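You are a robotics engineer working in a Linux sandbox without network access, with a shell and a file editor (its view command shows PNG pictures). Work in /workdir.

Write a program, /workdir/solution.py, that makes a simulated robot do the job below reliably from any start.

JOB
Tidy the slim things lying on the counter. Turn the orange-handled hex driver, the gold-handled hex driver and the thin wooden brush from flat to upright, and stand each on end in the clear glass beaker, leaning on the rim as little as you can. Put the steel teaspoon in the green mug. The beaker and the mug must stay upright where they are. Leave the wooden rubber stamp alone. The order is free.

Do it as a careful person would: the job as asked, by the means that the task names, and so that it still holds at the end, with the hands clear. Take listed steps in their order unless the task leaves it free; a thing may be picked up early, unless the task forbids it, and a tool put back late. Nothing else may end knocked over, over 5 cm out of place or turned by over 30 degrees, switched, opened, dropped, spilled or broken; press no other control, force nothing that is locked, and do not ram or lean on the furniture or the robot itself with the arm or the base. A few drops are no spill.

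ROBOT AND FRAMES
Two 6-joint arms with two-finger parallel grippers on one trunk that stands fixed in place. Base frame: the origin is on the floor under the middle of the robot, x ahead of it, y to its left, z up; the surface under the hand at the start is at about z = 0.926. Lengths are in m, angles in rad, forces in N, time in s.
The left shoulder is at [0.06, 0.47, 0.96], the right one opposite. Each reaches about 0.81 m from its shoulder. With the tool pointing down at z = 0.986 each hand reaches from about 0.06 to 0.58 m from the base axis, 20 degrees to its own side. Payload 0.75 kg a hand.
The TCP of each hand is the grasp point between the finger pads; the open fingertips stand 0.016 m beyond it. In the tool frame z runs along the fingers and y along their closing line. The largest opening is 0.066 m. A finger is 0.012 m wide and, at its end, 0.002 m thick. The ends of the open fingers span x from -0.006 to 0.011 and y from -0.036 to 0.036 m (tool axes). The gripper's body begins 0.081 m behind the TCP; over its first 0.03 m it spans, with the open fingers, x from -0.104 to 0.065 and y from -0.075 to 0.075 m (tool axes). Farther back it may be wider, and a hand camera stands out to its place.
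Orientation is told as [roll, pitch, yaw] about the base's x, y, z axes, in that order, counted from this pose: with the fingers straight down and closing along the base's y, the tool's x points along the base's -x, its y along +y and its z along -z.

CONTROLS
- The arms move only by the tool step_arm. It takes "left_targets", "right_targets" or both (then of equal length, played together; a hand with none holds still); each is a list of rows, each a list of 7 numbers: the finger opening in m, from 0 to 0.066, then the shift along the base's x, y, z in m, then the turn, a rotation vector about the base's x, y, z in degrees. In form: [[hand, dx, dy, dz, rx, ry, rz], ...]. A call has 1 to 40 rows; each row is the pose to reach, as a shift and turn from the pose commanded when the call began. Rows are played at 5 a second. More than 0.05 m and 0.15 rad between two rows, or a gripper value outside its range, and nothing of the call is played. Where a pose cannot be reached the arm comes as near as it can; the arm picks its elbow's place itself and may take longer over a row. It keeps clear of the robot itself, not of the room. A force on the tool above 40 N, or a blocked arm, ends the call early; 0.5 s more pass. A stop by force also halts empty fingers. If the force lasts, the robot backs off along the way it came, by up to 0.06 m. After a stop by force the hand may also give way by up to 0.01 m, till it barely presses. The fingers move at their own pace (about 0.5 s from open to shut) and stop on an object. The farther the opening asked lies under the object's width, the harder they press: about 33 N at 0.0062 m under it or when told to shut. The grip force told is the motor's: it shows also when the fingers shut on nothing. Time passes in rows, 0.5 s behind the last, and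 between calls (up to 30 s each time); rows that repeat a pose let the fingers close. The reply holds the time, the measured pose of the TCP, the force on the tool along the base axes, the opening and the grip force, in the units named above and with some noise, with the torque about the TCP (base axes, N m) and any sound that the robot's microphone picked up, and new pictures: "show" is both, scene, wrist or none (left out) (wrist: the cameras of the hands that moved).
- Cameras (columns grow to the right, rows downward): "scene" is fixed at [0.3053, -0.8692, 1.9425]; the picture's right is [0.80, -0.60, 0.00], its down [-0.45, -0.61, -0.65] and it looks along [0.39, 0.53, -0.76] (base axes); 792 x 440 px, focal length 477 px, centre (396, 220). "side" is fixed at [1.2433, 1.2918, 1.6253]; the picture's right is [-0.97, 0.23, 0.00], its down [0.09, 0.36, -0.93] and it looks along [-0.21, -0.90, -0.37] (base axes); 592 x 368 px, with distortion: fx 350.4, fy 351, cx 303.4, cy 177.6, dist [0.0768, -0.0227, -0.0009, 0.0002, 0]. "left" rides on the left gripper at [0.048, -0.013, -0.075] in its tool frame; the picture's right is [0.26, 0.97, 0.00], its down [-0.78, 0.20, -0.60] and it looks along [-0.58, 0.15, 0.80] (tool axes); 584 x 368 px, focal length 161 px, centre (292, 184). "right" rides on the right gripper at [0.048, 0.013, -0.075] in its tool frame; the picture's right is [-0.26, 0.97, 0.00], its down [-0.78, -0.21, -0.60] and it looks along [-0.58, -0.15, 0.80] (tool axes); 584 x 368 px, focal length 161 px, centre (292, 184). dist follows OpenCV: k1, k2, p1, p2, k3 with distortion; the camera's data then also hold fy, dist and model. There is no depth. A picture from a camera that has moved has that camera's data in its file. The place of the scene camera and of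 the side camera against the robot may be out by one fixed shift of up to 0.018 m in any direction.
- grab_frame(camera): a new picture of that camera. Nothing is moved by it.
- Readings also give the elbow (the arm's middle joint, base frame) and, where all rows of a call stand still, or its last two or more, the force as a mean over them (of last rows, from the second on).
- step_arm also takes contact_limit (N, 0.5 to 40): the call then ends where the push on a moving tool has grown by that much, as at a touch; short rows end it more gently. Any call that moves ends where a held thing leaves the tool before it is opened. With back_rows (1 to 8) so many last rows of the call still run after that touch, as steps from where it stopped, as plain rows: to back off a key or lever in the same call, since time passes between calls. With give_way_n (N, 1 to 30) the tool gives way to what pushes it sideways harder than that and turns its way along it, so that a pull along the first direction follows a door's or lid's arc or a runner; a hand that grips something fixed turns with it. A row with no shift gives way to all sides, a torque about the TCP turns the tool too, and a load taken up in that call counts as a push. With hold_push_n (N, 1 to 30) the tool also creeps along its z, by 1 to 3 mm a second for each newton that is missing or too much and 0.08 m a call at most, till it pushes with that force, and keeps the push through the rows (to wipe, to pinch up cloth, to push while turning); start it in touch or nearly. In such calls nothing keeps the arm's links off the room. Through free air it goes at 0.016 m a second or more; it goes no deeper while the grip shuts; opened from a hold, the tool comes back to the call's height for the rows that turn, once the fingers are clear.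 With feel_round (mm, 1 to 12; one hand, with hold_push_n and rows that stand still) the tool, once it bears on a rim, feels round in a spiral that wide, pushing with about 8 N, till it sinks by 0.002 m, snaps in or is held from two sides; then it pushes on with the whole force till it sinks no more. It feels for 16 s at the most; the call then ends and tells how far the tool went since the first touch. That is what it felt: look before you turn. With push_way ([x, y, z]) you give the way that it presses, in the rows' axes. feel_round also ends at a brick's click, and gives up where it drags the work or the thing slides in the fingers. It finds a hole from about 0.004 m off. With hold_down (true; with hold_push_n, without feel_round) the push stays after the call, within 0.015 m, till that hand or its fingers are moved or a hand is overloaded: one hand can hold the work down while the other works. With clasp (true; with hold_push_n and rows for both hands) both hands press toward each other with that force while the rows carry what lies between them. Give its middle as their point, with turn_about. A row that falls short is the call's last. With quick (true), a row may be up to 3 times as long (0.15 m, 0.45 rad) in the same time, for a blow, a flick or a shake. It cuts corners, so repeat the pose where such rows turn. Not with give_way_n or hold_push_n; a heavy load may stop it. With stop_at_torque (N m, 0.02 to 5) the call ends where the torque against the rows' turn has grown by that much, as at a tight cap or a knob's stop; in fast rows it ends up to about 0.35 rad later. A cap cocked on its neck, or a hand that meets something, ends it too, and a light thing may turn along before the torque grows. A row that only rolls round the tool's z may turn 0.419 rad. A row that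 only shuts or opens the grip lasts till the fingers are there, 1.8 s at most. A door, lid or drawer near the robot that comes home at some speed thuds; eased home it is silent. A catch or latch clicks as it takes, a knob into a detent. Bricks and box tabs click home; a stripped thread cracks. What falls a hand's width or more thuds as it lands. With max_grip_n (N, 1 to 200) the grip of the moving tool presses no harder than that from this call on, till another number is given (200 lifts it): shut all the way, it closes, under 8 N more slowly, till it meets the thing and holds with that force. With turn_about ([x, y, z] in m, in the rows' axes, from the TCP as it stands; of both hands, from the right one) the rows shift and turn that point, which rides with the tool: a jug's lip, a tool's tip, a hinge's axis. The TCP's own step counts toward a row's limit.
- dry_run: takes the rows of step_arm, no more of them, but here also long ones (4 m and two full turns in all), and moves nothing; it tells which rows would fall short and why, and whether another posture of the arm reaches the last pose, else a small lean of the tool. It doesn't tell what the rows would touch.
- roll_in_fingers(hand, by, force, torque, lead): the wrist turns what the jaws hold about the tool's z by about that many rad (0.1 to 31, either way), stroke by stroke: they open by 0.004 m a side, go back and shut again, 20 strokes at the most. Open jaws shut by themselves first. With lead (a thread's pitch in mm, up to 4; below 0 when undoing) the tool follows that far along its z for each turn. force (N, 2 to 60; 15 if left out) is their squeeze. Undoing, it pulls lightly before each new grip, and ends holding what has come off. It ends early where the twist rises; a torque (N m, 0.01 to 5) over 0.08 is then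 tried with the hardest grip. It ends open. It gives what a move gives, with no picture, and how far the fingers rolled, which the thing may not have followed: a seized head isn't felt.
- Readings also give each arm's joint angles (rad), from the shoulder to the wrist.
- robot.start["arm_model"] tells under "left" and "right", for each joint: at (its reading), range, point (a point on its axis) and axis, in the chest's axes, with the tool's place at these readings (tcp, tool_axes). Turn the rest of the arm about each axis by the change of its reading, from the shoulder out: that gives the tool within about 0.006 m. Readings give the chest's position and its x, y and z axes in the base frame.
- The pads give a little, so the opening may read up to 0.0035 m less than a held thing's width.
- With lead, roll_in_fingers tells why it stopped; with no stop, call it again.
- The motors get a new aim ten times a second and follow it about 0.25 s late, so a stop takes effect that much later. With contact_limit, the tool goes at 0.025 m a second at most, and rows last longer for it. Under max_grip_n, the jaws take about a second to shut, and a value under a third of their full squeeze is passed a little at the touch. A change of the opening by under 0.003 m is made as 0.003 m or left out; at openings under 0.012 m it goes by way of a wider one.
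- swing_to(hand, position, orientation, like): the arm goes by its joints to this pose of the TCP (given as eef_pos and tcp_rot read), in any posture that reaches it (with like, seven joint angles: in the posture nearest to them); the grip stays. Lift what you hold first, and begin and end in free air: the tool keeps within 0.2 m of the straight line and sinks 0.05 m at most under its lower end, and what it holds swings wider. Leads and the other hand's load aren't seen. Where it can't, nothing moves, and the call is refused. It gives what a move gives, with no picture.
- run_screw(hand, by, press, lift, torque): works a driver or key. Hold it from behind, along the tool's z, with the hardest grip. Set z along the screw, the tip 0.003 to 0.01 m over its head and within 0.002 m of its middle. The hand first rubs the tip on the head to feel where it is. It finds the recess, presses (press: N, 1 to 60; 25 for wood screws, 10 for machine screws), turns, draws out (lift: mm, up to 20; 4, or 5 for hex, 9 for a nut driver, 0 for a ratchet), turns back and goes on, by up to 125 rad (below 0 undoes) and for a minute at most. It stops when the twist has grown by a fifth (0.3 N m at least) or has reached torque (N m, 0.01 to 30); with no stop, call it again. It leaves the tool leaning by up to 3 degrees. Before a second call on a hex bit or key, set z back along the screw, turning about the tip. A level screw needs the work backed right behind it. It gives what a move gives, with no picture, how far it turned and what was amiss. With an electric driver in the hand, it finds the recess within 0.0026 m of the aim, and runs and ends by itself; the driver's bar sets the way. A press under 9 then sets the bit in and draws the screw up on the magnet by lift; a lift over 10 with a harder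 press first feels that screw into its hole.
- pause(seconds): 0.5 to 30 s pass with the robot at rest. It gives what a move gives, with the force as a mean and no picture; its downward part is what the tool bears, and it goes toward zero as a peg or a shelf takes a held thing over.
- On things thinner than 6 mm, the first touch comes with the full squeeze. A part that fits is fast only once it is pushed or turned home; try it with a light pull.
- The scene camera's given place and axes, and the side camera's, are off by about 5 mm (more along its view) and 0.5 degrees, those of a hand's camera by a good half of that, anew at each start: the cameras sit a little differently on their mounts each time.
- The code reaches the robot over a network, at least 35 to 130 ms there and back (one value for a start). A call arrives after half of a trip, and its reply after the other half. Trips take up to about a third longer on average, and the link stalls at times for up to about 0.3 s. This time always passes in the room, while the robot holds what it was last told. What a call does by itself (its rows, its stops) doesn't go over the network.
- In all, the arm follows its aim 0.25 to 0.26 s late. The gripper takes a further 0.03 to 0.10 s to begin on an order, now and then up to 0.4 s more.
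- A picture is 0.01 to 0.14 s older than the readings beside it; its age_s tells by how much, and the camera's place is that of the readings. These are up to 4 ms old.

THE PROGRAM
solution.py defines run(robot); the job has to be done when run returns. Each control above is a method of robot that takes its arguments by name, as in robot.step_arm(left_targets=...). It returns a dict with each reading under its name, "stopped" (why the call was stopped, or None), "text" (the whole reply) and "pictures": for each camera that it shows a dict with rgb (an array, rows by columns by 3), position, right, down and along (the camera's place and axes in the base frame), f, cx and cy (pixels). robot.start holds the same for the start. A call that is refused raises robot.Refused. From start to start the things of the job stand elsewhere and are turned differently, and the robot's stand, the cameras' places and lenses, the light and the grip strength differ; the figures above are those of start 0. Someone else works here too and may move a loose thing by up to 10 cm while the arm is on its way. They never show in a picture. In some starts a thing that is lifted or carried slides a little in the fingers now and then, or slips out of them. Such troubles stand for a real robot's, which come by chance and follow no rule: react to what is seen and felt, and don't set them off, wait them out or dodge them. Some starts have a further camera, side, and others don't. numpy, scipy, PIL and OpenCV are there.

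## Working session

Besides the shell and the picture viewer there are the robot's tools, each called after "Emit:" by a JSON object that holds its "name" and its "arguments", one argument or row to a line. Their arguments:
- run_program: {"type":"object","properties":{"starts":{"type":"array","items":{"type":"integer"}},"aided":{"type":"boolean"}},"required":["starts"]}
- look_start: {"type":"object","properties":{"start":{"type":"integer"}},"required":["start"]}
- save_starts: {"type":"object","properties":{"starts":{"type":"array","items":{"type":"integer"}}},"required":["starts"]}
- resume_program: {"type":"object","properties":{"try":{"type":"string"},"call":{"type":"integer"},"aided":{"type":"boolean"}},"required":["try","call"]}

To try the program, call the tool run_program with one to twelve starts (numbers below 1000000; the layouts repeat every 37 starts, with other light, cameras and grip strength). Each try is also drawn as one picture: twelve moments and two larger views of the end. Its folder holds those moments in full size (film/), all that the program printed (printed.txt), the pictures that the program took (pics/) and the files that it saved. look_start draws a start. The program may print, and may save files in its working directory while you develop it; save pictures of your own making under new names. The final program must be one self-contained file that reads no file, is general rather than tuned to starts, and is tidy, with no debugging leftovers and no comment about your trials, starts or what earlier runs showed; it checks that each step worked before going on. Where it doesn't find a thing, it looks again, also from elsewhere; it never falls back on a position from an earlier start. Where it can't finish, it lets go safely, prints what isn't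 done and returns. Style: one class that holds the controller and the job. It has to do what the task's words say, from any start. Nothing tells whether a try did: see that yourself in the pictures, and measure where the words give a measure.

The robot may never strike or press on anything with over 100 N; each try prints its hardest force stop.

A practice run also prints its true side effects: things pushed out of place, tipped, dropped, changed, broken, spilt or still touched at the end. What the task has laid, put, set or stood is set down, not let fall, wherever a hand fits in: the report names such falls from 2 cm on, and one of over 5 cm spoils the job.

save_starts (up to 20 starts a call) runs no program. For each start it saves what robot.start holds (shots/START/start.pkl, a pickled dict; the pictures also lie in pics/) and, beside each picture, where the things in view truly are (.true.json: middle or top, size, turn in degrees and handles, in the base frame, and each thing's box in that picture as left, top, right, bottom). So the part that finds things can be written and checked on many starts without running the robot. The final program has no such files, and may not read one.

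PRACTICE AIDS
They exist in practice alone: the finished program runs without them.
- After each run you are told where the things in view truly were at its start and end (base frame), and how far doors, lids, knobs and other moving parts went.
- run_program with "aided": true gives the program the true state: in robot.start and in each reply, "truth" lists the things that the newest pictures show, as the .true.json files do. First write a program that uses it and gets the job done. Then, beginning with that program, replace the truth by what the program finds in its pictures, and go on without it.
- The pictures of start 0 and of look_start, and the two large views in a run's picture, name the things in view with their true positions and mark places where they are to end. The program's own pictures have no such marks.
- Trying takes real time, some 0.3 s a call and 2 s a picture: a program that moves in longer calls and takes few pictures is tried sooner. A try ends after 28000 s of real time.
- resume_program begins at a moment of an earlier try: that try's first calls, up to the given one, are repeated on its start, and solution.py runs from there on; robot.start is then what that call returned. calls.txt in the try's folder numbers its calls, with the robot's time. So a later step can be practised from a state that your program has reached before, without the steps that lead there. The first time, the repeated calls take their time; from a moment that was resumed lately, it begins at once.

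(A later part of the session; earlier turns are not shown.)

```bash
cd /workdir; cat src/d_look.py src/e_plan.py
```

```text
    # Seeing

    def snapshot(self, hand):
        """Take a picture with a hand's camera."""
        picture = self.robot.grab_frame(camera=hand)['pictures'][hand]
        joints, other = self.joints(hand), OTHER[hand]
        tcp, axes = forward(hand, joints)[:2]
        given = self.given_camera(picture)
        mount = Record(eye=axes.T @ (given.eye - tcp), axes=axes.T @ given.axes,
                       focal=given.focal, centre=given.centre)
        view = Record(hand=hand, joints=joints, mount=mount, rgb=picture['rgb'], marks={},
                      opening=self.width(hand),
                      other_arm=self.spheres(other, self.joints(other), self.width(other)))
        self.develop(view)
        return view

    def develop(self, view):
        """Work out a view's camera and its colour maps, which leave out the robot itself."""
        view.camera = self.camera(view.hand, view.joints, view.mount)
        hidden = self.finger_mask(view.hand, view.opening, 4) | self.outline(view, *view.other_arm)
        hidden[[0, -1]] = hidden[:, [0, -1]] = True
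        pixels = np.argwhere(~hidden)[::7]
        ground = back_project(view.camera, pixels[:, ::-1], COUNTER)
        work = np.linalg.norm((ground[:, :2] - CENTRE[:2]) * [1.5, 1], axis=1)
        nearest = np.argsort(np.nan_to_num(work, nan=9))[:max((work < 0.4).sum(), 800)]
        view.maps = colour_maps(view.rgb, tuple(pixels[nearest].T), hidden)
        plain = (view.maps[WARM] < 0.08) & (view.maps[STEEL] < 0.6) & ~hidden
        share = [cv2.blur(mask.astype(np.float32), (61, 61)) for mask in (plain, ~hidden)]
        view.near_plain = share[0] > 0.35 * share[1]
        view.maps[:, hidden] = np.nan

    @staticmethod
    def outline(view, centres, radii):
        """The pixels of a view that these spheres cover."""
        mask = np.zeros(view.rgb.shape[:2], np.uint8)
        for centre, radius in zip(centres, radii):
            sight = unit(centre - view.camera.eye)
            side = unit(np.cross(sight, view.camera.axes[:, 1]))
            pixels, depth = project(view.camera, centre + radius * (
                RING[:, :1] * side + RING[:, 1:2] * np.cross(sight, side)))
            if depth.min() > 0.01:
                cv2.fillConvexPoly(mask, cv2.convexHull(pixels.astype(np.int32)), 1)
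        return mask > 0

    def unblocked(self, view, ignore, near=None):
        """The view without the other things, or without those that stand in front of a point.

        Their shadows could pass for the spoon, so they are left out as well where it is sought.
        """
        centres, radii = self.covers(ignore)
        if near is None:
            radii = radii + SHADOW * ('spoon' in ignore)
        else:
            front = (centres - near)[:, :2] @ unit((view.camera.eye - near)[:2]) > -0.005
            front &= centres[:, 2] > COUNTER + 0.01
            centres, radii = centres[front], radii[front]
        maps = np.where(self.outline(view, centres, radii), np.float16('nan'), view.maps)
        return Record(**{**vars(view), 'maps': maps})

    def find_fingers(self, hand, views):
        """Tell from the open fingers in these views how far the camera is off its given place."""
        arm, shadows = self.arms[hand], []
        for view in views:
            light = cv2.GaussianBlur(view.rgb.astype(np.float32).mean(axis=2), (0, 0), 0.6)
            dark = 1 - np.minimum(light / np.percentile(light[:130], 75), 1.2)
            shadows.append(Record(camera=arm.mount, maps=dark[None].astype(np.float32)))
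        pose = fit(shadows, finger_shape(arm.mount, views[0].opening), np.eye(4),
                   np.array([0.004, 0.004, 0.004, 0, 0, 0]), 0, (12, 6, 3, 2))[0]
        arm.shift = -pose[:3, 3]
        for view in views:
            self.develop(view)

    def match(self, thing, views, tolerance):
        """Mark a thing in those views that agree, within an angle, on where it is."""
        shape, slim, finds = thing.shape, thing.shape.length > 0, []
        radius = np.inf if thing.pose is None else 0.6 * tolerance
        for view in views:
            view.marks.pop(thing.name, None)
            poses = candidates(view, shape, whereabouts(thing), radius)
            if thing.pose is not None:
                poses = np.r_[poses, [thing.pose]]
            if len(poses):
                loose = [0.004, 0.004, 0.03 * tolerance, 0, 0.3 * tolerance * slim, 0.05 * slim]
                pose, like, seen = climb([view], shape, poses, loose, shape.length / 2, self.random)
                if like > 0.5 and seen > 0.45:
                    finds.append((view, pose, like * seen))
        if not finds:
            return
        poses = np.array([pose for _, pose, _ in finds])
        eyes = np.array([view.camera.eye for view, _, _ in finds])
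        anchor = shape.length / 2 * X + shape.seed[1][2] * Z
        rays = unit(placed(poses, anchor[None])[:, 0] - eyes)
        points = eyes + rays * (COUNTER + shape.height + anchor[2] - eyes[:, 2:]) / rays[:, 2:]
        agree = dot(unit(points[:, None] - eyes), rays) > np.cos(tolerance)
        if slim:
            agree &= poses[:, :3, 0] @ poses[:, :3, 0].T > np.cos(0.1 + 2.5 * tolerance)
        best = np.argmax(agree @ [weight for _, _, weight in finds])
        if agree[best].sum() < 2:
            return
        for (view, pose, _), agrees in zip(finds, agree[best]):
            if agrees:
                spread = [0.01, 0.01, 0.1 * tolerance, 0.3 * tolerance, tolerance, 0.1 * slim]
                view.marks[thing.name] = fit([view], shape, pose, spread, shape.length / 2)[1][0]
        angle = heading(poses[best, :3, 0])
        thing.pose = resting(shape, np.r_[(points[best] - anchor[0] * level(angle))[:2], angle])

    def adjust(self, views):
        """Fit both arms' errors and the places of the marked things to all marks at once."""
        things = [thing for thing in self.things.values()
                  if any(thing.name in view.marks for view in views)]
        if not things:
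            raise RuntimeError('nothing is to be seen on the counter')
        places = np.array([[*thing.pose[:2, 3], heading(thing.pose[:3, 0])] for thing in things])
        first_slack = 30 + places.size
        freedom = [[1, 1, 1e-4 if thing.shape.round else 1] for thing in things]
        doubt = np.r_[ARM_DOUBT, ARM_DOUBT, np.ravel(freedom), np.tile(SLACK_DOUBT, len(views))]
        expected = np.r_[np.zeros(30), places.ravel(), np.zeros(6 * len(views))]
        values = np.r_[self.arms['left'].error, self.arms['right'].error, expected[30:]]
        steps = 1e-5 * np.eye(19, 18, -1)
        for scale in (30, 15, 8, 4, 2, 1, 1, 1, 1):
            normal, gradient = np.diag(doubt ** -2.0), (values - expected) / doubt ** 2
            for number, view in enumerate(views):
                arm = 15 * (view.hand == 'right') + np.arange(15)
                slack = first_slack + 6 * number + np.arange(6)
                camera = self.camera(view.hand, view.joints + values[slack], view.mount,
                                     values[arm] + steps[:, None, :15])
                for index, thing in enumerate(things):
                    marks = view.marks.get(thing.name, np.zeros((0, 8)))
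                    place = 30 + 3 * index + np.arange(3)
                    poses = resting(thing.shape, values[place] + steps[:, 15:])
                    residual = misfit(camera, placed(poses, marks[:, :3]), marks)
                    slope = (residual[1:] - residual[0]) / 1e-5
                    slope, columns = np.r_[slope, slope[:6]], np.r_[arm, place, slack]
                    weighted = 0.5 * slope * trust(residual[0] / scale)
                    normal[np.ix_(columns, columns)] += weighted @ slope.T
                    gradient[columns] += weighted @ residual[0]
            values -= np.linalg.solve(normal, gradient)
        self.arms['left'].error, self.arms['right'].error = values[:15], values[15:30]
        for thing, place in zip(things, values[30:first_slack].reshape(-1, 3)):
            thing.pose = resting(thing.shape, place)
        for view, slack in zip(views, values[first_slack:].reshape(-1, 6)):
            view.camera = self.camera(view.hand, view.joints + slack, view.mount)

    def calibrate(self, views, tolerances):
        """Match and adjust in turn, with ever tighter tolerances."""
        for tolerance in tolerances:
            for name in RODS + ('beaker',) * (tolerance < 0.1):
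                self.match(self.things[name], views, tolerance)
            self.adjust(views)

    def locate(self, thing, views, radius):
        """Look for a thing on the counter around its last place; whether it is there."""
        shape, slim = thing.shape, thing.shape.length > 0
        views = [self.unblocked(view, [thing.name]) for view in views]

        def suggest():
            best = []
            for view in views:
                poses = candidates(view, shape, whereabouts(thing), radius)
                if len(poses):
                    order = np.argsort(-evidence(*likeness([view], shape, poses)))
                    best.extend(poses[order[:400 // len(views)]])
            return np.array(best)

        spread = np.array([0.003, 0.003, 0, 0, 0, 0.04 if slim else 0.3 * (not shape.round)])
        pose, like = identify(views, shape, thing.pose if thing.state == at_rest(shape) else None,
                              suggest, spread, shape.length / 2, shape.loyalty, self.random)
        if not like:
            return False
        if thing.name == 'mug':
            pose = self.with_handle(thing, pose[:3, 3], views)
        self.settle(thing, pose)
        return True

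    def with_handle(self, mug, place, views):
        """The mug's pose at this place, turned to where green shows beside its body."""
        angles = np.linspace(0, 2 * np.pi, 48, endpoint=False)
        former = 0 if mug.pose is None else heading(mug.pose[:3, 0])
        poses = frame(place, turn(Z, former + angles))
        score = 1.0 * (angles == 0)
        for view in views:
            body = self.outline(view, place + mug.shape.cover[:3, :3], [0.046] * 3)
            green = np.where(body, np.nan, view.maps[GREEN]) - 0.3
            score += np.nansum(look_up(green, *project(view.camera, placed(poses, MUG_HANDLE)),
                                       np.nan), axis=1)
        return poses[np.argmax(score)]

    def settle(self, thing, pose):
        """Note where a thing rests on the counter; what stands in it goes along."""
        for other in self.things.values():
            if other.state in ('standing', 'inside') and other.shape.vessel == thing.name:
                other.pose = shifted(other.pose, pose[:3, 3] - thing.pose[:3, 3])
        thing.pose, thing.state = pose, at_rest(thing.shape)

    def scan(self, hand, targets, weights, views, near):
        """Look at weighted points from a new side; those that were well seen lose weight."""
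        earlier = np.array([view.joints for view in views if view.hand == hand] + [REST + 9])

        def sharpness(rays, seen):
            distance = np.linalg.norm(rays, axis=-1)
            steep = ramp(-rays[..., 2] / distance, 0.3, 0.7)
            return seen * np.minimum(1, near / distance) ** 2 * steep

        def merit(joints, rays, seen):
            apart = (joints[:, None] - earlier) * [2, 1.5, 1.5, 1, 1.5, 0.6]
            novelty = np.minimum(np.linalg.norm(apart, axis=-1).min(axis=1), 2)
            return sharpness(rays, seen) @ weights / weights.sum() * (
                (0.2 + novelty) if near < 0.35 else (1 + 0.2 * novelty))

        self.travel(hand, self.viewpoint(hand, targets, merit, border=20))
        views.append(self.snapshot(hand))
        camera = views[-1].camera
        seen = np.isfinite(look_up(views[-1].maps[DARK], *project(camera, targets), np.nan))
        return weights * (1 - 0.6 * sharpness(targets - camera.eye, seen))

    def survey(self):
        """Look the counter over, calibrate both arms on what lies there and find everything."""
        views, weights = [], np.ones(len(WORK_AREA))
        for hand in OTHER:
            self.rest(hand)
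        for hand in OTHER:
            for _ in range(3):
                weights = self.scan(hand, WORK_AREA, weights, views, 0.4)
            self.find_fingers(hand, views[-3:])
            self.rest(hand)
        self.calibrate(views, [0.17])
        for name in ('mug', 'beaker', 'spoon'):
            self.locate(self.things[name], views, np.inf)
        places = np.array([middle(thing) for thing in self.things.values()
                           if thing.pose is not None and thing.name != 'mug'])
        targets = np.r_[places + 0.04 * X, places - 0.04 * X] if len(places) > 2 else WORK_AREA
        for hand in OTHER:
            for _ in range(4):
                self.scan(hand, targets, np.ones(len(targets)), views, 0.33)
            self.rest(hand)
        self.calibrate(views, [0.17, 0.06, 0.025])
        for thing in self.things.values():
            thing.state = 'lost'
        for name in ('mug', 'beaker', *RODS, 'stamp', 'spoon'):
            self.locate(self.things[name], views, np.inf)
        self.surveyed = True

    # Planning

    def strain(self, hand, tools, opening, ignore):
        """The cost of passing through the tool poses along the last axis; infinite if it cannot."""
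        joints = self.solve(hand, tools[..., :3, 3], tools[..., :3, :3])
        room = joint_room(joints).min(axis=-1)
        possible = ((room > 0.02) & ~overreached(joints).any(axis=-1)
                    & (np.ptp(joints, axis=-2).max(axis=-1) < 1.0))
        gap = np.zeros(room.shape)
        gap[possible] = np.concatenate([
            self.clearance(hand, batch, opening, ignore, tips_down=True, alone=True).min(axis=-1)
            for batch in np.array_split(joints[possible], possible.sum() // 300 + 1)])
        cost = (5 * ramp(room, 0.3, 0) ** 2 + 5 * ramp(gap, 0.016, 0) ** 2
                + 0.7 * ramp(joints[..., 2].min(axis=-1), STRETCHED_ELBOW + 0.1, 0.7)
                + 0.1 * joints[..., 0, 3] ** 2 + 0.03 * joints[..., 0, 5] ** 2)
        return np.where(gap > 0.002, cost, np.inf)

    def reach_cost(self, hand, thing, tools, opening):
        """The cost of bringing the fingers around a thing at these tool poses and lifting it."""
        way = np.stack([tools, drawn_back(tools, STAND_OFF), lifted(tools)], axis=-3)
        return self.strain(hand, way, opening, [thing.name])

    @staticmethod
    def pinches(thing, rough):
        """Ways to pinch a lying thing: the tool in its frame, and its pose in the shut fingers.

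        A rough pinch only has to shift the thing; if it comes askew, it turns it as it shuts.
        """
        pinches = []
        for *point, width, cost in thing.shape.holds:
            if point[0] < RIM_HEIGHT and not rough:
                continue
            skew, roll, pitch, side = combinations(
                np.radians([0, -25, 25, -45, 45] if rough else [0]),
                np.radians(np.linspace(-30, 30, 9)),
                np.radians(np.arange(-50, 51, 10) if rough else np.arange(-8, 53, 7.5)), [0, np.pi])
            square = turn(Y, pitch) @ TOOL_DOWN @ turn(Z, side)
            axes = turn(Z, skew) @ turn(X, roll) @ square
            opening = np.maximum(width + 0.01, AJAR) + 0.022 * np.abs(np.tan(skew))
            corner = 0.005 * np.abs(axes[:, 2, 0]) + (opening / 2 + 0.001) * np.abs(axes[:, 2, 1])
            depth = (thing.shape.height + point[2] - corner) / -axes[:, 2, 2]
            contact = FINGERTIP - np.outer(depth, Z)
            costs = (cost + (roll / 0.3) ** 2 + (skew / 0.4) ** 2
                     + 3 * ramp(depth, 0.005, 0.0015) ** 2
                     + ((pitch / 0.7) ** 2 if rough else ((pitch - 0.38) / 0.4) ** 2 + 0.5 * side))
            tools = frame(point - apply(axes, contact), axes)
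            held = frame(contact - apply(transposed(square), point), transposed(square))
            pinches += [Record(tool=tools[n], held=held[n], roll=roll[n], opening=opening[n],
                               cost=costs[n], width=width, along=point[0])
                        for n in np.flatnonzero(depth > 0.0015)]
        return sorted(pinches, key=lambda pinch: pinch.cost)

    def likely_hand(self, thing):
        """The hand that will probably put a thing in its vessel."""
        vessel = middle(self.things[thing.shape.vessel])
        return min(OTHER, key=lambda hand: np.linalg.norm(whereabouts(thing) - SHOULDER[hand])
                   + 10 * max(np.linalg.norm(vessel - SHOULDER[hand]) - 0.72, 0))

    def spot(self, thing, hand):
        """Where a thing is to stand, from the middle of its vessel.

        The rods share three spots near the wall; the one that faces the last rod's arm comes last.
        """
        if thing.name not in RODS:
            return np.zeros(3)
        centre = self.things['beaker'].pose[:3, 3]
        others = [self.things[name] for name in RODS if name != thing.name]
        shoulders = [SHOULDER[self.likely_hand(other)]
                     for other in others if other.state != 'standing']
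        gate = heading([SHOULDER[hand], *shoulders][-1] - centre)
        angles = np.linspace(-np.pi / 3, np.pi / 3, 41)
        spots = SPOT_RADIUS * level(gate + angles[:, None] + np.radians([0, 120, -120]))
        gaps = np.full(spots.shape[:2], 0.02)
        for other in others:
            if other.state == 'standing':
                bulk = placed(other.pose, other.shape.bulk[:, :3]) - centre
                apart = np.linalg.norm((spots[..., None, :] - bulk)[..., :2], axis=-1)
                gaps = np.minimum(gaps, (apart - other.shape.bulk[:, 3]).min(axis=-1))
        needed = 1 + len(shoulders)
        best = np.argmax(np.sort(gaps)[:, -needed] - 0.002 * np.abs(angles))
        free = spots[best, np.argsort(gaps[best])[-needed:]]
        return min(free, key=lambda spot: spot @ sum(shoulders, -len(shoulders) * centre))

    def upright(self, thing, spot, spin):
        """The pose of a thing that stands on a spot in its vessel."""
        vessel = self.things[thing.shape.vessel]
        foot = vessel.pose[:3, 3] + spot + vessel.shape.floor * Z
        return frame(foot, turn(Z, spin) @ turn(Y, -np.pi / 2))

    def way_in(self, hand, thing, held, spot):
        """The best way to stand a thing, held so, on a spot: beside, over, down and away."""
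        spins = np.linspace(0, 2 * np.pi, 48, endpoint=False)
        down = self.upright(thing, spot, spins) @ np.linalg.inv(held)
        back = -STAND_OFF * down[:, :3, 2]
        aside = 0.07 * unit(back * [1, 1, 0])
        rise = (RIM_HEIGHT + OVER_RIM - self.things[thing.shape.vessel].shape.floor) * Z
        shifts = np.stack(np.broadcast_arrays(aside + rise, rise, 0 * rise, back), axis=1)
        tools = frame(down[:, None, :3, 3] + shifts, down[:, None, :3, :3])
        costs = self.strain(hand, tools, thing.shape.holds[0, 3] + LET_GO, [thing.name])
        bulk = thing.shape.bulk
        lane = np.linspace(tools[:, 0], tools[:, 1], 6) @ held
        gap = self.gaps(placed(lane, bulk[:, :3]), bulk[:, 3], [thing.name, thing.shape.vessel])
        costs += 8 * ramp(gap.min(axis=(0, 2)), 0.007, -0.003) ** 2
        if self.arms[hand].load:
            joints = self.solve(hand, tools[:, 0, :3, 3], tools[:, 0, :3, :3])
            costs += 0.3 * np.linalg.norm(joints - self.joints(hand), axis=1).clip(0, 1)
        best = np.argmin(costs)
        return Record(cost=costs[best], spin=spins[best], spot=spot, tools=tools[best],
                      vessel_place=middle(self.things[thing.shape.vessel]))

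    def berths(self, thing):
        """Free poses on the counter, inside the area that things have been seen to lie on."""
        x, y, angle = combinations(np.arange(0.38, 0.68, 0.03), np.arange(-0.6, 0.5, 0.04),
                                   np.linspace(0, 2 * np.pi, 16, endpoint=False))
        feet = np.c_[x, y] - thing.shape.length / 2 * level(angle)[:, :2]
        poses = resting(thing.shape, np.c_[feet, angle])
        ends = placed(poses, np.outer([-0.01, thing.shape.length + 0.01], X))[..., :2]
        known = np.array(self.footprints)
        sides = [known * [0, 0.85] + [x, 0] for x in (0.39, 0.7)]
        area = Delaunay(np.concatenate([known, *sides]), qhull_options='QJ')
        poses = poses[(area.find_simplex(ends) >= 0).all(axis=1)]
        bulk = thing.shape.bulk
        gap = self.gaps(placed(poses, bulk[:, :3]), bulk[:, 3], [thing.name]).min(axis=1)
        return poses[gap > 0.022]

    def onward_costs(self, thing, poses):
        """Roughly what it costs to bring a thing to each of these poses and on to its vessel.

        At a high price, it may also be shifted once more by the hand that reaches the vessel.
        """
        fine, rough = ([pinch for pinch in self.pinches(thing, rough)
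                        if pinch.tool[1, 1] ** 2 > 0.999] for rough in (False, True))
        options = [(hand, pinch, self.way_in(hand, thing, pinch.held, self.spot(thing, hand)).cost)
                   for hand in OTHER for pinch in fine[:8]]
        able = min(OTHER, key=lambda hand: np.linalg.norm(
            middle(self.things[thing.shape.vessel]) - SHOULDER[hand]))
        options += [(able, pinch, 12) for pinch in rough if abs(pinch.tool[0, 2]) > 0.6]
        costs = np.full(len(poses), np.inf)
        for hand, pinch, cost in options:
            dear = np.flatnonzero(costs > cost + pinch.cost + 1)
            costs[dear] = np.minimum(costs[dear], cost + pinch.cost + self.reach_cost(
                hand, thing, poses[dear] @ pinch.tool, 0.04))
        ends = placed(poses, np.outer([0, thing.shape.length], X))
        return costs + 2.5 + 3 * np.linalg.norm(ends - middle(thing), axis=-1).mean(axis=-1)

    def laying(self, hand, thing, pinch, berths):
        """The tool poses that lay a pinched thing on these berths, and their costs."""
        tools = berths @ frame(np.zeros(3), turn(X, pinch.roll)) @ np.linalg.inv(pinch.held)
        return tools, self.reach_cost(hand, thing, tools, pinch.width + LET_GO)

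    def plan(self, thing):
        """The cheapest hand and pinch for a lying thing, and whether it has to be shifted first."""
        best = Record(cost=np.inf)
        for rough in (False, True):
            pinches = self.pinches(thing, rough)
            tools = thing.pose @ np.array([pinch.tool for pinch in pinches])
            if rough:
                if best.cost < 5:
                    break
                berths = self.berths(thing)
                onward = self.onward_costs(thing, berths)
            for hand in OTHER:
                costs = self.reach_cost(hand, thing, tools, OPEN)
                costs += [pinch.cost for pinch in pinches]
                for index in np.argsort(costs)[:25 if rough else None]:
                    if costs[index] >= best.cost:
                        break
                    pinch = pinches[index]
                    cost = pinch.cost + self.reach_cost(hand, thing, tools[[index]],
                                                        max(pinch.opening, OPEN))[0]
                    if rough:
                        cost += np.min(onward + self.laying(hand, thing, pinch, berths)[1],
                                       initial=np.inf)
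                    else:
                        cost += self.way_in(hand, thing, pinch.held, self.spot(thing, hand)).cost
                    if cost < best.cost:
                        best = Record(cost=cost, hand=hand, pinch=pinch, shift_first=rough)
        return best

    def stroke(self, hand, thing):
        """The best way to rake a thing toward a shoulder with the leaning fingers.

        Its tool poses have the fingertips just beyond the thing, down there, and drawn in.
        """
        points = placed(thing.pose, thing.shape.holds[:, :3])
        index, beyond, tilt = combinations(range(len(points)), np.arange(0.012, 0.03, 0.002),
                                           np.radians(np.arange(25, 56)))
        bearing = heading(points[index, None] - SHOULDER[hand])
        drawn, rise = np.array([0, 0, 1]), np.array([0.005, -0.004, -0.004])
        axes = turn(Z, bearing) @ turn(Y, 0.35 * drawn - tilt[:, None]) @ TOOL_DOWN
        corner = (points[index, None] + np.outer(rise, Z)
                  + (beyond[:, None] - RAKE * drawn)[..., None] * level(bearing))
        tools = frame(corner - apply(axes, FINGER_HULL[0, 0]), axes)
        bulk = thing.shape.bulk
        swept = placed(thing.pose, bulk[:, :3]) - RAKE / 2 * level(bearing)
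        gap = self.gaps(swept, bulk[:, 3] + RAKE / 2, [thing.name]).min(axis=-1)
        costs = self.strain(hand, tools, AJAR, [thing.name]) - 400 * beyond
        costs[gap < 0] = np.inf
        best = np.argmin(costs)
        return Record(cost=costs[best], hand=hand, tools=tools[best])
```

```bash
cd /workdir; cat src/f_job.py; cat dev/rec.py
```

```text
    # Keeping track of things

    def is_gone(self, thing, views):
        """Whether close views show a thing's place on the counter, but not the thing."""
        close = [self.unblocked(view, [thing.name]) for view in views
                 if np.linalg.norm(view.camera.eye - middle(thing)) < 0.4]
        if not close:
            return False
        spread = np.array([0.002, 0.002, 0, 0, 0, 0.02])
        _, like, seen = climb(close, thing.shape, thing.pose[None], spread,
                              thing.shape.length / 2, self.random)
        return like < 0.25 and seen > 0.7

    def refresh(self, views):
        """Check that the things in close view are where they were, and follow any that moved."""
        for thing in self.things.values():
            if thing.state == at_rest(thing.shape) and self.is_gone(thing, views):
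                if not self.locate(thing, views, LARGEST_MOVE):
                    thing.state = 'lost'

    def confirm(self, hand, thing):
        """Look at a lying thing under a hand, and check that it is still there."""
        expected, views = tips(thing), [self.snapshot(hand)]
        if not self.locate(thing, views, LARGEST_MOVE) or displacement(thing, expected) > 0.02:
            thing.state = 'lost'
            raise RuntimeError('it is not where it was')
        return views

    def search(self, thing):
        """Look for a lost thing on the counter from ever new sides, first around its last place.

        Two views have to show most of it at the same place; otherwise it is missing.
        """
        def around(centre, radius):
            return 0.02 + np.exp(-dot(*[(WORK_AREA - centre)[:, :2]] * 2) / radius ** 2)

        last, views, sightings = thing.pose, [], []
        weights = around(whereabouts(thing), 0.15)
        for look in range(8):
            aim = WORK_AREA[np.argmax(weights)]
            hand = min(OTHER, key=lambda hand: np.linalg.norm(aim - SHOULDER[hand]))
            self.rest(OTHER[hand])
            weights = self.scan(hand, WORK_AREA, weights, views, 0.25)
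            if self.locate(thing, views[-1:], np.inf if last is None else 0.15 + 0.05 * look):
                if likeness(views[-1:], thing.shape, thing.pose)[1] > 0.7:
                    if any(displacement(thing, sighting) < 0.02 for sighting in sightings):
                        return
                    sightings.append(tips(thing))
                    weights = around(middle(thing), 0.1)
                self.settle(thing, last)
                thing.state = 'lost'
        thing.state = 'missing'

    def review(self, rod):
        """Look into the beaker from new sides for a lost rod; whether it stands there."""
        views = []
        for hand in [*OTHER, *OTHER]:
            self.rest(OTHER[hand])
            self.watch(hand, self.things['beaker'], rod.pose[None], level(2.0 * len(views)))
            views.append(self.snapshot(hand))
            if len(views) > 1 and self.inspect(rod, views):
                return True
        return False

    def measure(self, hand, views):
        """Find how the load sits in the fingers; its likeness if it is seen there."""
        load, tool = self.arms[hand].load, frame(*self.tool(hand))
        thing, expected = load.thing, tool @ load.held
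        views = [self.unblocked(view, [thing.name], expected[:3, 3]) for view in views]
        spread = np.array([0.004, 0.001, 0.002, 0, 0.05, 0.015])

        def suggest():
            slides = self.random.normal(0, [3, 1, 1, 0, 5, 1], (1500, 6)) * spread
            return nudged(expected, slides * np.linspace(0, 1, 1500)[:, None], load.along)

        pose, like = identify(views, thing.shape, expected, suggest, spread, load.along,
                              thing.shape.loyalty, self.random)
        thing.pose = pose if like else expected
        load.held = np.linalg.inv(tool) @ thing.pose
        return like

    def inspect(self, thing, views):
        """Find how a rod stands in its vessel; its likeness if it is seen there."""
        shape, vessel = thing.shape, self.things[thing.shape.vessel]
        views = [self.unblocked(view, [thing.name], middle(vessel)) for view in views]

        def suggest(count=4000):
            feet, tops = (radius * np.sqrt(self.random.random((count, 1)))
                          * level(self.random.uniform(0, 2 * np.pi, count))
                          for radius in (0.025, 0.035))
            axis = unit(tops - feet + (RIM_HEIGHT - vessel.shape.floor) * Z)
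            poses = self.upright(thing, feet, self.random.uniform(0, 2 * np.pi, count))
            tilts = turn(unit(np.cross(Z, axis)), np.arccos(axis[:, 2]))
            return frame(poses[:, :3, 3], tilts @ poses[:, :3, :3])

        spread = np.array([0.0005, 0.002, 0.002, 0, 0.03, 0.03])
        pose, like = identify(views, shape, thing.pose, suggest, spread, shape.length / 3, 1.4,
                              self.random)
        if like:
            thing.pose, thing.state = pose, 'standing'
        return like

    # Handling things

    def move_tool(self, hand, tool, **manner):
        self.glide(hand, tool[:3, 3], tool[:3, :3], **manner)

    def approach(self, hand, tool):
        """Travel to a tool pose, which is the way out again of the close work that follows."""
        self.travel(hand, self.solve(hand, tool[:3, 3], tool[:3, :3]))
        self.arms[hand].exit = tool

    def withdraw(self, hand):
        """Leave close work for free air; empty fingers open a little first."""
        arm = self.arms[hand]
        if arm.exit is not None:
            if not arm.load and arm.opening == SHUT:
                self.grip(hand, max(self.width(hand) + LET_GO, AJAR))
            self.move_tool(hand, arm.exit, step=0.006)
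            arm.exit = None

    def pick(self, hand, thing, pinch):
        """Pinch a lying thing, looking again on the way down, and lift it."""
        arm = self.arms[hand]
        self.grip(hand, max(pinch.opening, OPEN))
        self.approach(hand, drawn_back(thing.pose @ pinch.tool, STAND_OFF))
        self.refresh(self.confirm(hand, thing))
        self.move_tool(hand, drawn_back(thing.pose @ pinch.tool, 0.02), settle=True)
        self.confirm(hand, thing)
        tool = thing.pose @ pinch.tool
        self.grip(hand, pinch.opening)
        self.move_tool(hand, drawn_back(tool, 0.004), settle=True)
        self.glide(hand, tool[:3, 3] - 0.003 * Z, tool[:3, :3], step=0.003, settle=True)
        self.grip(hand, SHUT)
        if not pinch.width / 3 < self.width(hand) < pinch.width + 0.004:
            raise RuntimeError('the fingers missed it')
        arm.load = Record(thing=thing, origin=thing.pose, held=pinch.held, roll=pinch.roll,
                          along=pinch.along, width=self.width(hand))
        thing.state, arm.exit = 'held', lifted(tool)
        self.withdraw(hand)

    def rake(self, thing):
        """Draw a thing that is beyond a pinch's reach nearer with the fingertips, if possible."""
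        stroke = min((self.stroke(hand, thing) for hand in OTHER), key=lambda stroke: stroke.cost)
        hand, (above, down, drawn) = stroke.hand, stroke.tools
        if stroke.cost == np.inf or np.linalg.norm(middle(thing) - SHOULDER[hand]) < 0.62:
            return False
        self.rest(OTHER[hand])
        self.grip(hand, AJAR)
        self.approach(hand, drawn_back(above, STAND_OFF))
        self.refresh(self.confirm(hand, thing))
        thing.state = 'lost'
        self.move_tool(hand, above)
        self.move_tool(hand, down, step=0.004, settle=True)
        self.arms[hand].exit = lifted(drawn)
        self.move_tool(hand, drawn, step=0.004)
        thing.pose = shifted(thing.pose, (drawn - down)[:3, 3] * [0.5, 0.5, 0])
        self.withdraw(hand)
        return True

    def let_go(self, hand, state):
        """Open the fingers a little and draw them back."""
        self.ease(hand)
        arm, tool = self.arms[hand], frame(*self.tool(hand))
        arm.load.thing.pose, arm.load.thing.state = tool @ arm.load.held, state
        arm.load, arm.exit = None, drawn_back(tool, STAND_OFF)
        self.withdraw(hand)

    def lay(self, hand):
        """Lay the load on the counter where it can best be taken on, or else where it was."""
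        load = self.arms[hand].load
        thing, berths = load.thing, np.r_[self.berths(load.thing), [load.origin]]
        tools, costs = self.laying(hand, thing, load, berths)
        if self.things[thing.shape.vessel].state == 'standing':
            costs += np.minimum(self.onward_costs(thing, berths), 50)
        best = np.argmin(costs) if costs.min() < np.inf else -1
        bulk = placed(berths[best], thing.shape.bulk[:, :3]), thing.shape.bulk[:, 3]
        needed = min(self.gaps(*bulk).min() - 0.003, 0.008)
        self.approach(hand, lifted(tools[best]))
        self.refresh([self.snapshot(hand)])
        if self.gaps(*bulk).min() < needed:
            raise RuntimeError('its place is taken')
        self.move_tool(hand, drawn_back(tools[best], 0.01), settle=True)
        self.move_tool(hand, tools[best], step=0.003, settle=True)
        self.let_go(hand, 'lying')
        thing.pose = berths[best]
        self.confirm(hand, thing)

    def watch(self, hand, vessel, poses, across):
        """Aim a hand's camera anew at a vessel and at a slim thing on its way into it.

        It had best look along the way across, in which the other hand sees the least.
        """
        rim = vessel.pose[:3, 3] + RIM_HEIGHT * Z + RIM_RADIUS * RING[::3]
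        rods = placed(poses[::-1], np.outer([0.005, 0.04, 0.08, 0.15], X)).reshape(-1, 3)

        def merit(joints, rays, seen):
            sight = rays[:, :len(rim)].mean(axis=1)
            distance, sight = np.linalg.norm(sight, axis=-1), unit(sight)
            novelty = ramp(np.abs(joints - self.joints(hand)).max(axis=1), 0, 0.5)
            near = np.minimum(1, 0.22 / distance) * ramp(distance, 0.12, 0.2)
            aimed = (0.5 + np.abs(sight @ across)) * ramp(-sight[:, 2], 0.25, 0.6)
            return seen.mean(axis=1) ** 3 * near * aimed * novelty

        self.travel(hand, self.viewpoint(hand, np.r_[rim, rods], merit, [vessel.name], 25,
                                         len(rim) + 3))

    def look_in(self, hand):
        """See the load and its vessel with both hands' cameras; whether both show.

        What does not show is taken to be as it was. The spoon mirrors what is around it,
        so it is only measured against the counter, and does not have to show.
        """
        load = self.arms[hand].load
        thing, vessel = load.thing, self.things[load.thing.shape.vessel]
        views = [self.snapshot(OTHER[hand]), self.snapshot(hand)]
        found = any(self.locate(vessel, some, LARGEST_MOVE) for some in (views, views[:1]))
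        if not found and self.is_gone(vessel, views[:1]):
            vessel.state = 'lost'
            raise RuntimeError(f'the {vessel.name} is not where it was')
        if thing.name in RODS:
            return self.measure(hand, views) and found
        thing.pose = frame(*self.tool(hand)) @ load.held
        if not self.over_vessel(thing):
            self.measure(hand, views[:1])
        return found

    def come_beside(self, hand):
        """Turn the load upright beside its vessel, in the other hand's view; give the way in."""
        arm, load, seen = self.arms[hand], self.arms[hand].load, False
        thing, vessel = load.thing, self.things[load.thing.shape.vessel]
        for _ in range(5):
            way = self.way_in(hand, thing, load.held, self.spot(thing, hand))
            if way.cost == np.inf:
                raise RuntimeError(f'no way into the {vessel.name}')
            joints = self.solve(hand, way.tools[:, :3, 3], way.tools[:, :3, :3])
            offset = np.linalg.norm(way.tools[0, :3, 3] - self.tool(hand)[0])
            if offset > 0.032 or np.abs(joints[0] - self.joints(hand)).max() > 0.4:
                self.travel(hand, joints[0])
            elif seen:
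                return way
            arm.booked = list(joints[[1, 3, 2]])
            self.watch(OTHER[hand], vessel, way.tools[:3] @ load.held, way.tools[2, :3, 1])
            arm.booked = []
            seen = self.look_in(hand)
        raise RuntimeError(f'it does not show beside the {vessel.name}')

    def lower(self, hand, way, height):
        """Move the load to where it is upright at a height over its spot, and look at it there.

        Gives how far it is off, as a share of the tolerance.
        """
        arm, load = self.arms[hand], self.arms[hand].load
        thing, vessel = load.thing, self.things[load.thing.shape.vessel]
        tool = self.upright(thing, way.spot + height * Z, way.spin) @ np.linalg.inv(load.held)
        if self.clearance(hand, self.solve(hand, tool[:3, 3], tool[:3, :3]), load.width) < -0.004:
            raise RuntimeError('it has slid too far in the fingers')
        if height > RIM_HEIGHT - vessel.shape.floor:
            arm.exit = tool
        self.move_tool(hand, tool, step=0.006, settle=height > 0.01)
        self.look_in(hand)
        if np.linalg.norm(middle(vessel) - way.vessel_place) > 0.015:
            raise RuntimeError(f'the {vessel.name} has been moved')
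        miss = thing.pose[:3, 3] - self.upright(thing, way.spot + max(height, 0) * Z, 0)[:3, 3]
        return max(np.linalg.norm(miss[:2]) / 0.0027, miss[2] / 0.006, lean(thing) / 0.028)

    def line_up(self, hand, way, height, slack=1.0):
        """Bring the load upright over its spot at a height, correcting by sight."""
        if not any(self.lower(hand, way, height) < slack * share for share in (1, 1.2, 1.5, 2)):
            raise RuntimeError('it cannot be lined up')

    def stand_rod(self, hand):
        """Set the held rod on its end in the beaker, let go and see how the rods stand."""
        rod, way = self.arms[hand].load.thing, self.come_beside(hand)
        self.line_up(hand, way, RIM_HEIGHT + OVER_RIM - SHAPES['beaker'].floor)
        self.line_up(hand, way, 0.055)
        for tolerance in (1.4, 1.8, np.inf):
            self.line_up(hand, way, 0.014)
            if self.lower(hand, way, -PRESS) < tolerance:
                break
        self.let_go(hand, 'standing')
        views = [self.snapshot(OTHER[hand]), self.snapshot(hand)]
        for other in map(self.things.get, RODS):
            if other.state == 'standing' and (other is rod or self.is_gone(other, views)):
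                if not self.inspect(other, views):
                    other.state = 'lost'

    def put_spoon(self, hand):
        """Lower the held spoon to the mug's floor, let go and see that the mug is around it."""
        spoon, way = self.arms[hand].load.thing, self.come_beside(hand)
        self.line_up(hand, way, RIM_HEIGHT + OVER_RIM - SHAPES['mug'].floor, slack=2.5)
        self.line_up(hand, way, 0.002, slack=3)
        self.let_go(hand, 'lost')
        self.locate(self.things['mug'], [self.snapshot(OTHER[hand])], LARGEST_MOVE)
        if self.over_vessel(spoon):
            spoon.state = 'inside'

    # The job

    def recover(self):
        """Get both hands free and in free air, and learn where everything is."""
        for hand, arm in self.arms.items():
            arm.booked = []
            if self.has_slipped(hand):
                thing = arm.load.thing
                thing.pose, thing.state = frame(*self.tool(hand)) @ arm.load.held, 'lost'
                arm.load = None
            self.withdraw(hand)
            if arm.load:
                self.rest(OTHER[hand])
                self.lay(hand)
        if not self.surveyed:
            self.survey()
        for thing in sorted(self.things.values(), key=lambda thing: thing.shape.length):
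            if thing.state == 'lost':
                if not (thing.name in RODS and self.over_vessel(thing) and self.review(thing)):
                    self.search(thing)
            if thing.state == at_rest(thing.shape):
                self.footprints.extend(tips(thing)[:, :2])

    def advance(self, thing):
        """Rake a thing nearer, shift it or put it in its vessel; whether there was a way to."""
        if thing.state != 'lying' or self.things[thing.shape.vessel].state != 'standing':
            return False
        plan = self.plan(thing)
        if plan.cost == np.inf:
            return self.rake(thing)
        self.rest(OTHER[plan.hand])
        self.grip(OTHER[plan.hand], WIDE)
        self.pick(plan.hand, thing, plan.pinch)
        if plan.shift_first:
            self.lay(plan.hand)
        elif thing.name in RODS:
            self.stand_rod(plan.hand)
        else:
            self.put_spoon(plan.hand)
        return True

    def persist(self, label, step, *arguments):
        """Repeat a step while it has more to do, recovering from setbacks on the way."""
        for _ in range(8):
            try:
                self.recover()
                if not step(*arguments):
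                    return
            except (RuntimeError, self.robot.Refused) as setback:
                print(f'{label}: {setback}')

    def finish(self):
        for hand in OTHER:
            self.rest(hand)

    def work(self):
        """Do the job, going round again for what is left, and say what could not be done."""
        for _ in range(2):
            for thing in self.things.values():
                if thing.state == 'missing':
                    thing.state = 'lost'
            for name in ORDER:
                self.persist(name, self.advance, self.things[name])
        self.persist('at the end', self.finish)
        for name in ORDER:
            thing = self.things[name]
            if thing.state not in ('standing', 'inside'):
                print(f'Not done: the {name} is {thing.state}, not in the {thing.shape.vessel}.')


def run(robot):
    Tidier(robot).work()
"""development wrapper: logs calls, pictures and internal state"""
import pickle, copy, time, traceback, inspect, sys
import numpy as np
CAP=650
def wrap(ns, robot):
    T=ns['Tidier']; log=[]; calls=[]; clock={}; t00=time.time(); out=open('trace.txt','w')
    class Proxy:
        start=robot.start; Refused=robot.Refused
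        def __getattr__(self,name):
            def call(**k):
                if len(calls)>=CAP: raise KeyError('cap')
                t0=time.time()
                try: r=getattr(robot,name)(**k); c=clock.setdefault(name,[0,0.]); c[0]+=1; c[1]+=time.time()-t0
                except Exception as e:
                    calls.append((name,k,None,str(e))); raise
                calls.append((name,k,r,None)); return r
            return call
    def note(*a): print(len(calls),*a,file=out,flush=True)
    def state(s):
        return dict(arms={h:dict(error=a.error.copy(),shift=a.shift.copy(),load=None if not a.load else dict(name=a.load.thing.name,**{k:copy.deepcopy(v) for k,v in vars(a.load).items() if k!='thing'})) for h,a in s.arms.items()},
                    things={n:(t.state,None if t.pose is None else t.pose.copy()) for n,t in s.things.items()},reply={k:v for k,v in s.reply.items() if k!='pictures'})
    class D(T):
        def snapshot(s,hand):
            v=T.snapshot(s,hand); log.append(dict(kind='snap',call=len(calls)-1,hand=hand,where=[f.function for f in inspect.stack(0)[1:4]],**state(s))); v.index=len(log)-1; return v
        def glide(s,hand,tcp,axes=None,**k):
            T.glide(s,hand,tcp,axes,**k); p,R=s.tool(hand)
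            note('glide',hand,tcp.round(3),'err',((p-tcp)*1e3).round(1),'' if axes is None else np.degrees(ns['rotation_vector'](R@axes.T)).round(1),'tipz %.1f'%((p+R@ns['FINGERTIP'])[2]*1e3-926),'F',s.reply[hand+'_wrist_force'])
        def grip(s,hand,o):
            T.grip(s,hand,o); p,R=s.tool(hand); note('grip',hand,round(o,4),s.width(hand),'tipz %.1f'%((p+R@ns['FINGERTIP'])[2]*1e3-926))
        def plan(s,thing):
            p=T.plan(s,thing)
            if np.isfinite(p.cost):
                R=p.pinch.tool[:3,:3]; note('plan',thing.name,p.hand,'%.1f s%.0f p%.0f r%.0f'%(p.cost,p.pinch.along*1e3,np.degrees(np.arcsin(-R[0,2])),np.degrees(np.arctan2(R[1,2],-R[2,2]))),'flip'*int(R[0,0]>0),'shift'*p.shift_first)
            return p
    for fn in ('locate','measure','inspect'):
        def make(fn):
            def f(s,a,views,*r):
                ok=getattr(T,fn)(s,a,views,*r); t=s.arms[a].load.thing if fn=='measure' else a
                like=np.ravel(getattr(ns['identify'],'log',[]))
                log.append(dict(kind=fn,name=t.name,ok=ok,views=[v.index for v in views],like=like,args=r,**state(s)))
                extra=''
                if fn=='measure':
                    L=s.arms[a].load; g=np.linalg.inv(L.held)@np.r_[ns['FINGERTIP'],1]; extra='tip in thing %s pitch %.1f yaw %.1f'%((g[:3]*1e3).round(1),np.degrees(np.arcsin(-L.held[2,0])),np.degrees(L.held[1,0]))
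                    V=s.things[t.shape.vessel]; extra+=' foot %s lean %s'%(((t.pose[:3,3]-V.pose[:3,3])*1e3).round(1),np.degrees(t.pose[:2,0]).round(1))
                elif fn=='inspect' and ok: extra='foot %s lean %s'%(((t.pose[:3,3]-s.things[t.shape.vessel].pose[:3,3])*1e3).round(1),np.degrees(t.pose[:2,0]).round(1))
                elif t.pose is not None: extra='%s %s'%(t.pose[:3,3].round(4),t.pose[:3,0].round(3))
                note('#%d'%(len(log)-1),fn,t.name,bool(ok),np.round(like,2),extra); return ok
            return f
        setattr(D,fn,make(fn))
    ns['print']=lambda *a:(note('PRINT',*a),print(len(calls),str(' '.join(a))[:150]))
    import os
    if robot.start['time']>1 and os.path.exists('/workdir/dev/resume.txt'):
        name,idx=open('/workdir/dev/resume.txt').read().split(); P=pickle.load(open('/workdir/runs/%s/log.pkl'%name,'rb')); e=P['log'][int(idx)]
        Proxy.start=P['start']; s=D(Proxy()); s.reply=robot.start; s.surveyed=True
        for n,(st,p) in e['things'].items(): s.things[n].state=st; s.things[n].pose=p
        for h,a in e['arms'].items(): s.arms[h].error=a['error']; s.arms[h].shift=a['shift']; s.arms[h].opening=min(0.066,s.width(h))
        first=[x for x in P['log'] if x['kind']=='locate' and x['name']=='spoon' and len(x['views'])>10][0]
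        s.footprints=[p for n,(st,q) in first['things'].items() if q is not None for p in ns['placed'](q,np.outer([0,ns['SHAPES'][n].length],[1,0,0]))[:,:2]]
    else: s=D(Proxy())
    try: s.work()
    except Exception as e: traceback.print_exc(file=out); print('CRASH',repr(e),traceback.extract_tb(e.__traceback__)[-1][1:3])
    finally:
        log.append(dict(kind='end',**state(s))); out.flush()
        print('leans',[(t.name[:3],t.state[:5],round(float(np.degrees(ns['lean'](t))),1)) for t in s.things.values() if t.shape.length and t.pose is not None])
        import resource; note('clock',{k:(v[0],round(v[1])) for k,v in clock.items()},'wall',round(time.time()-t00),'cpu',round(time.process_time()),'sim',s.reply['time'],'rss',resource.getrusage(0).ru_maxrss>>10,'began',time.strftime('%X',time.localtime(t00)))
        pickle.dump(dict(log=log,calls=calls,start=Proxy.start),open('log.pkl','wb'))
```

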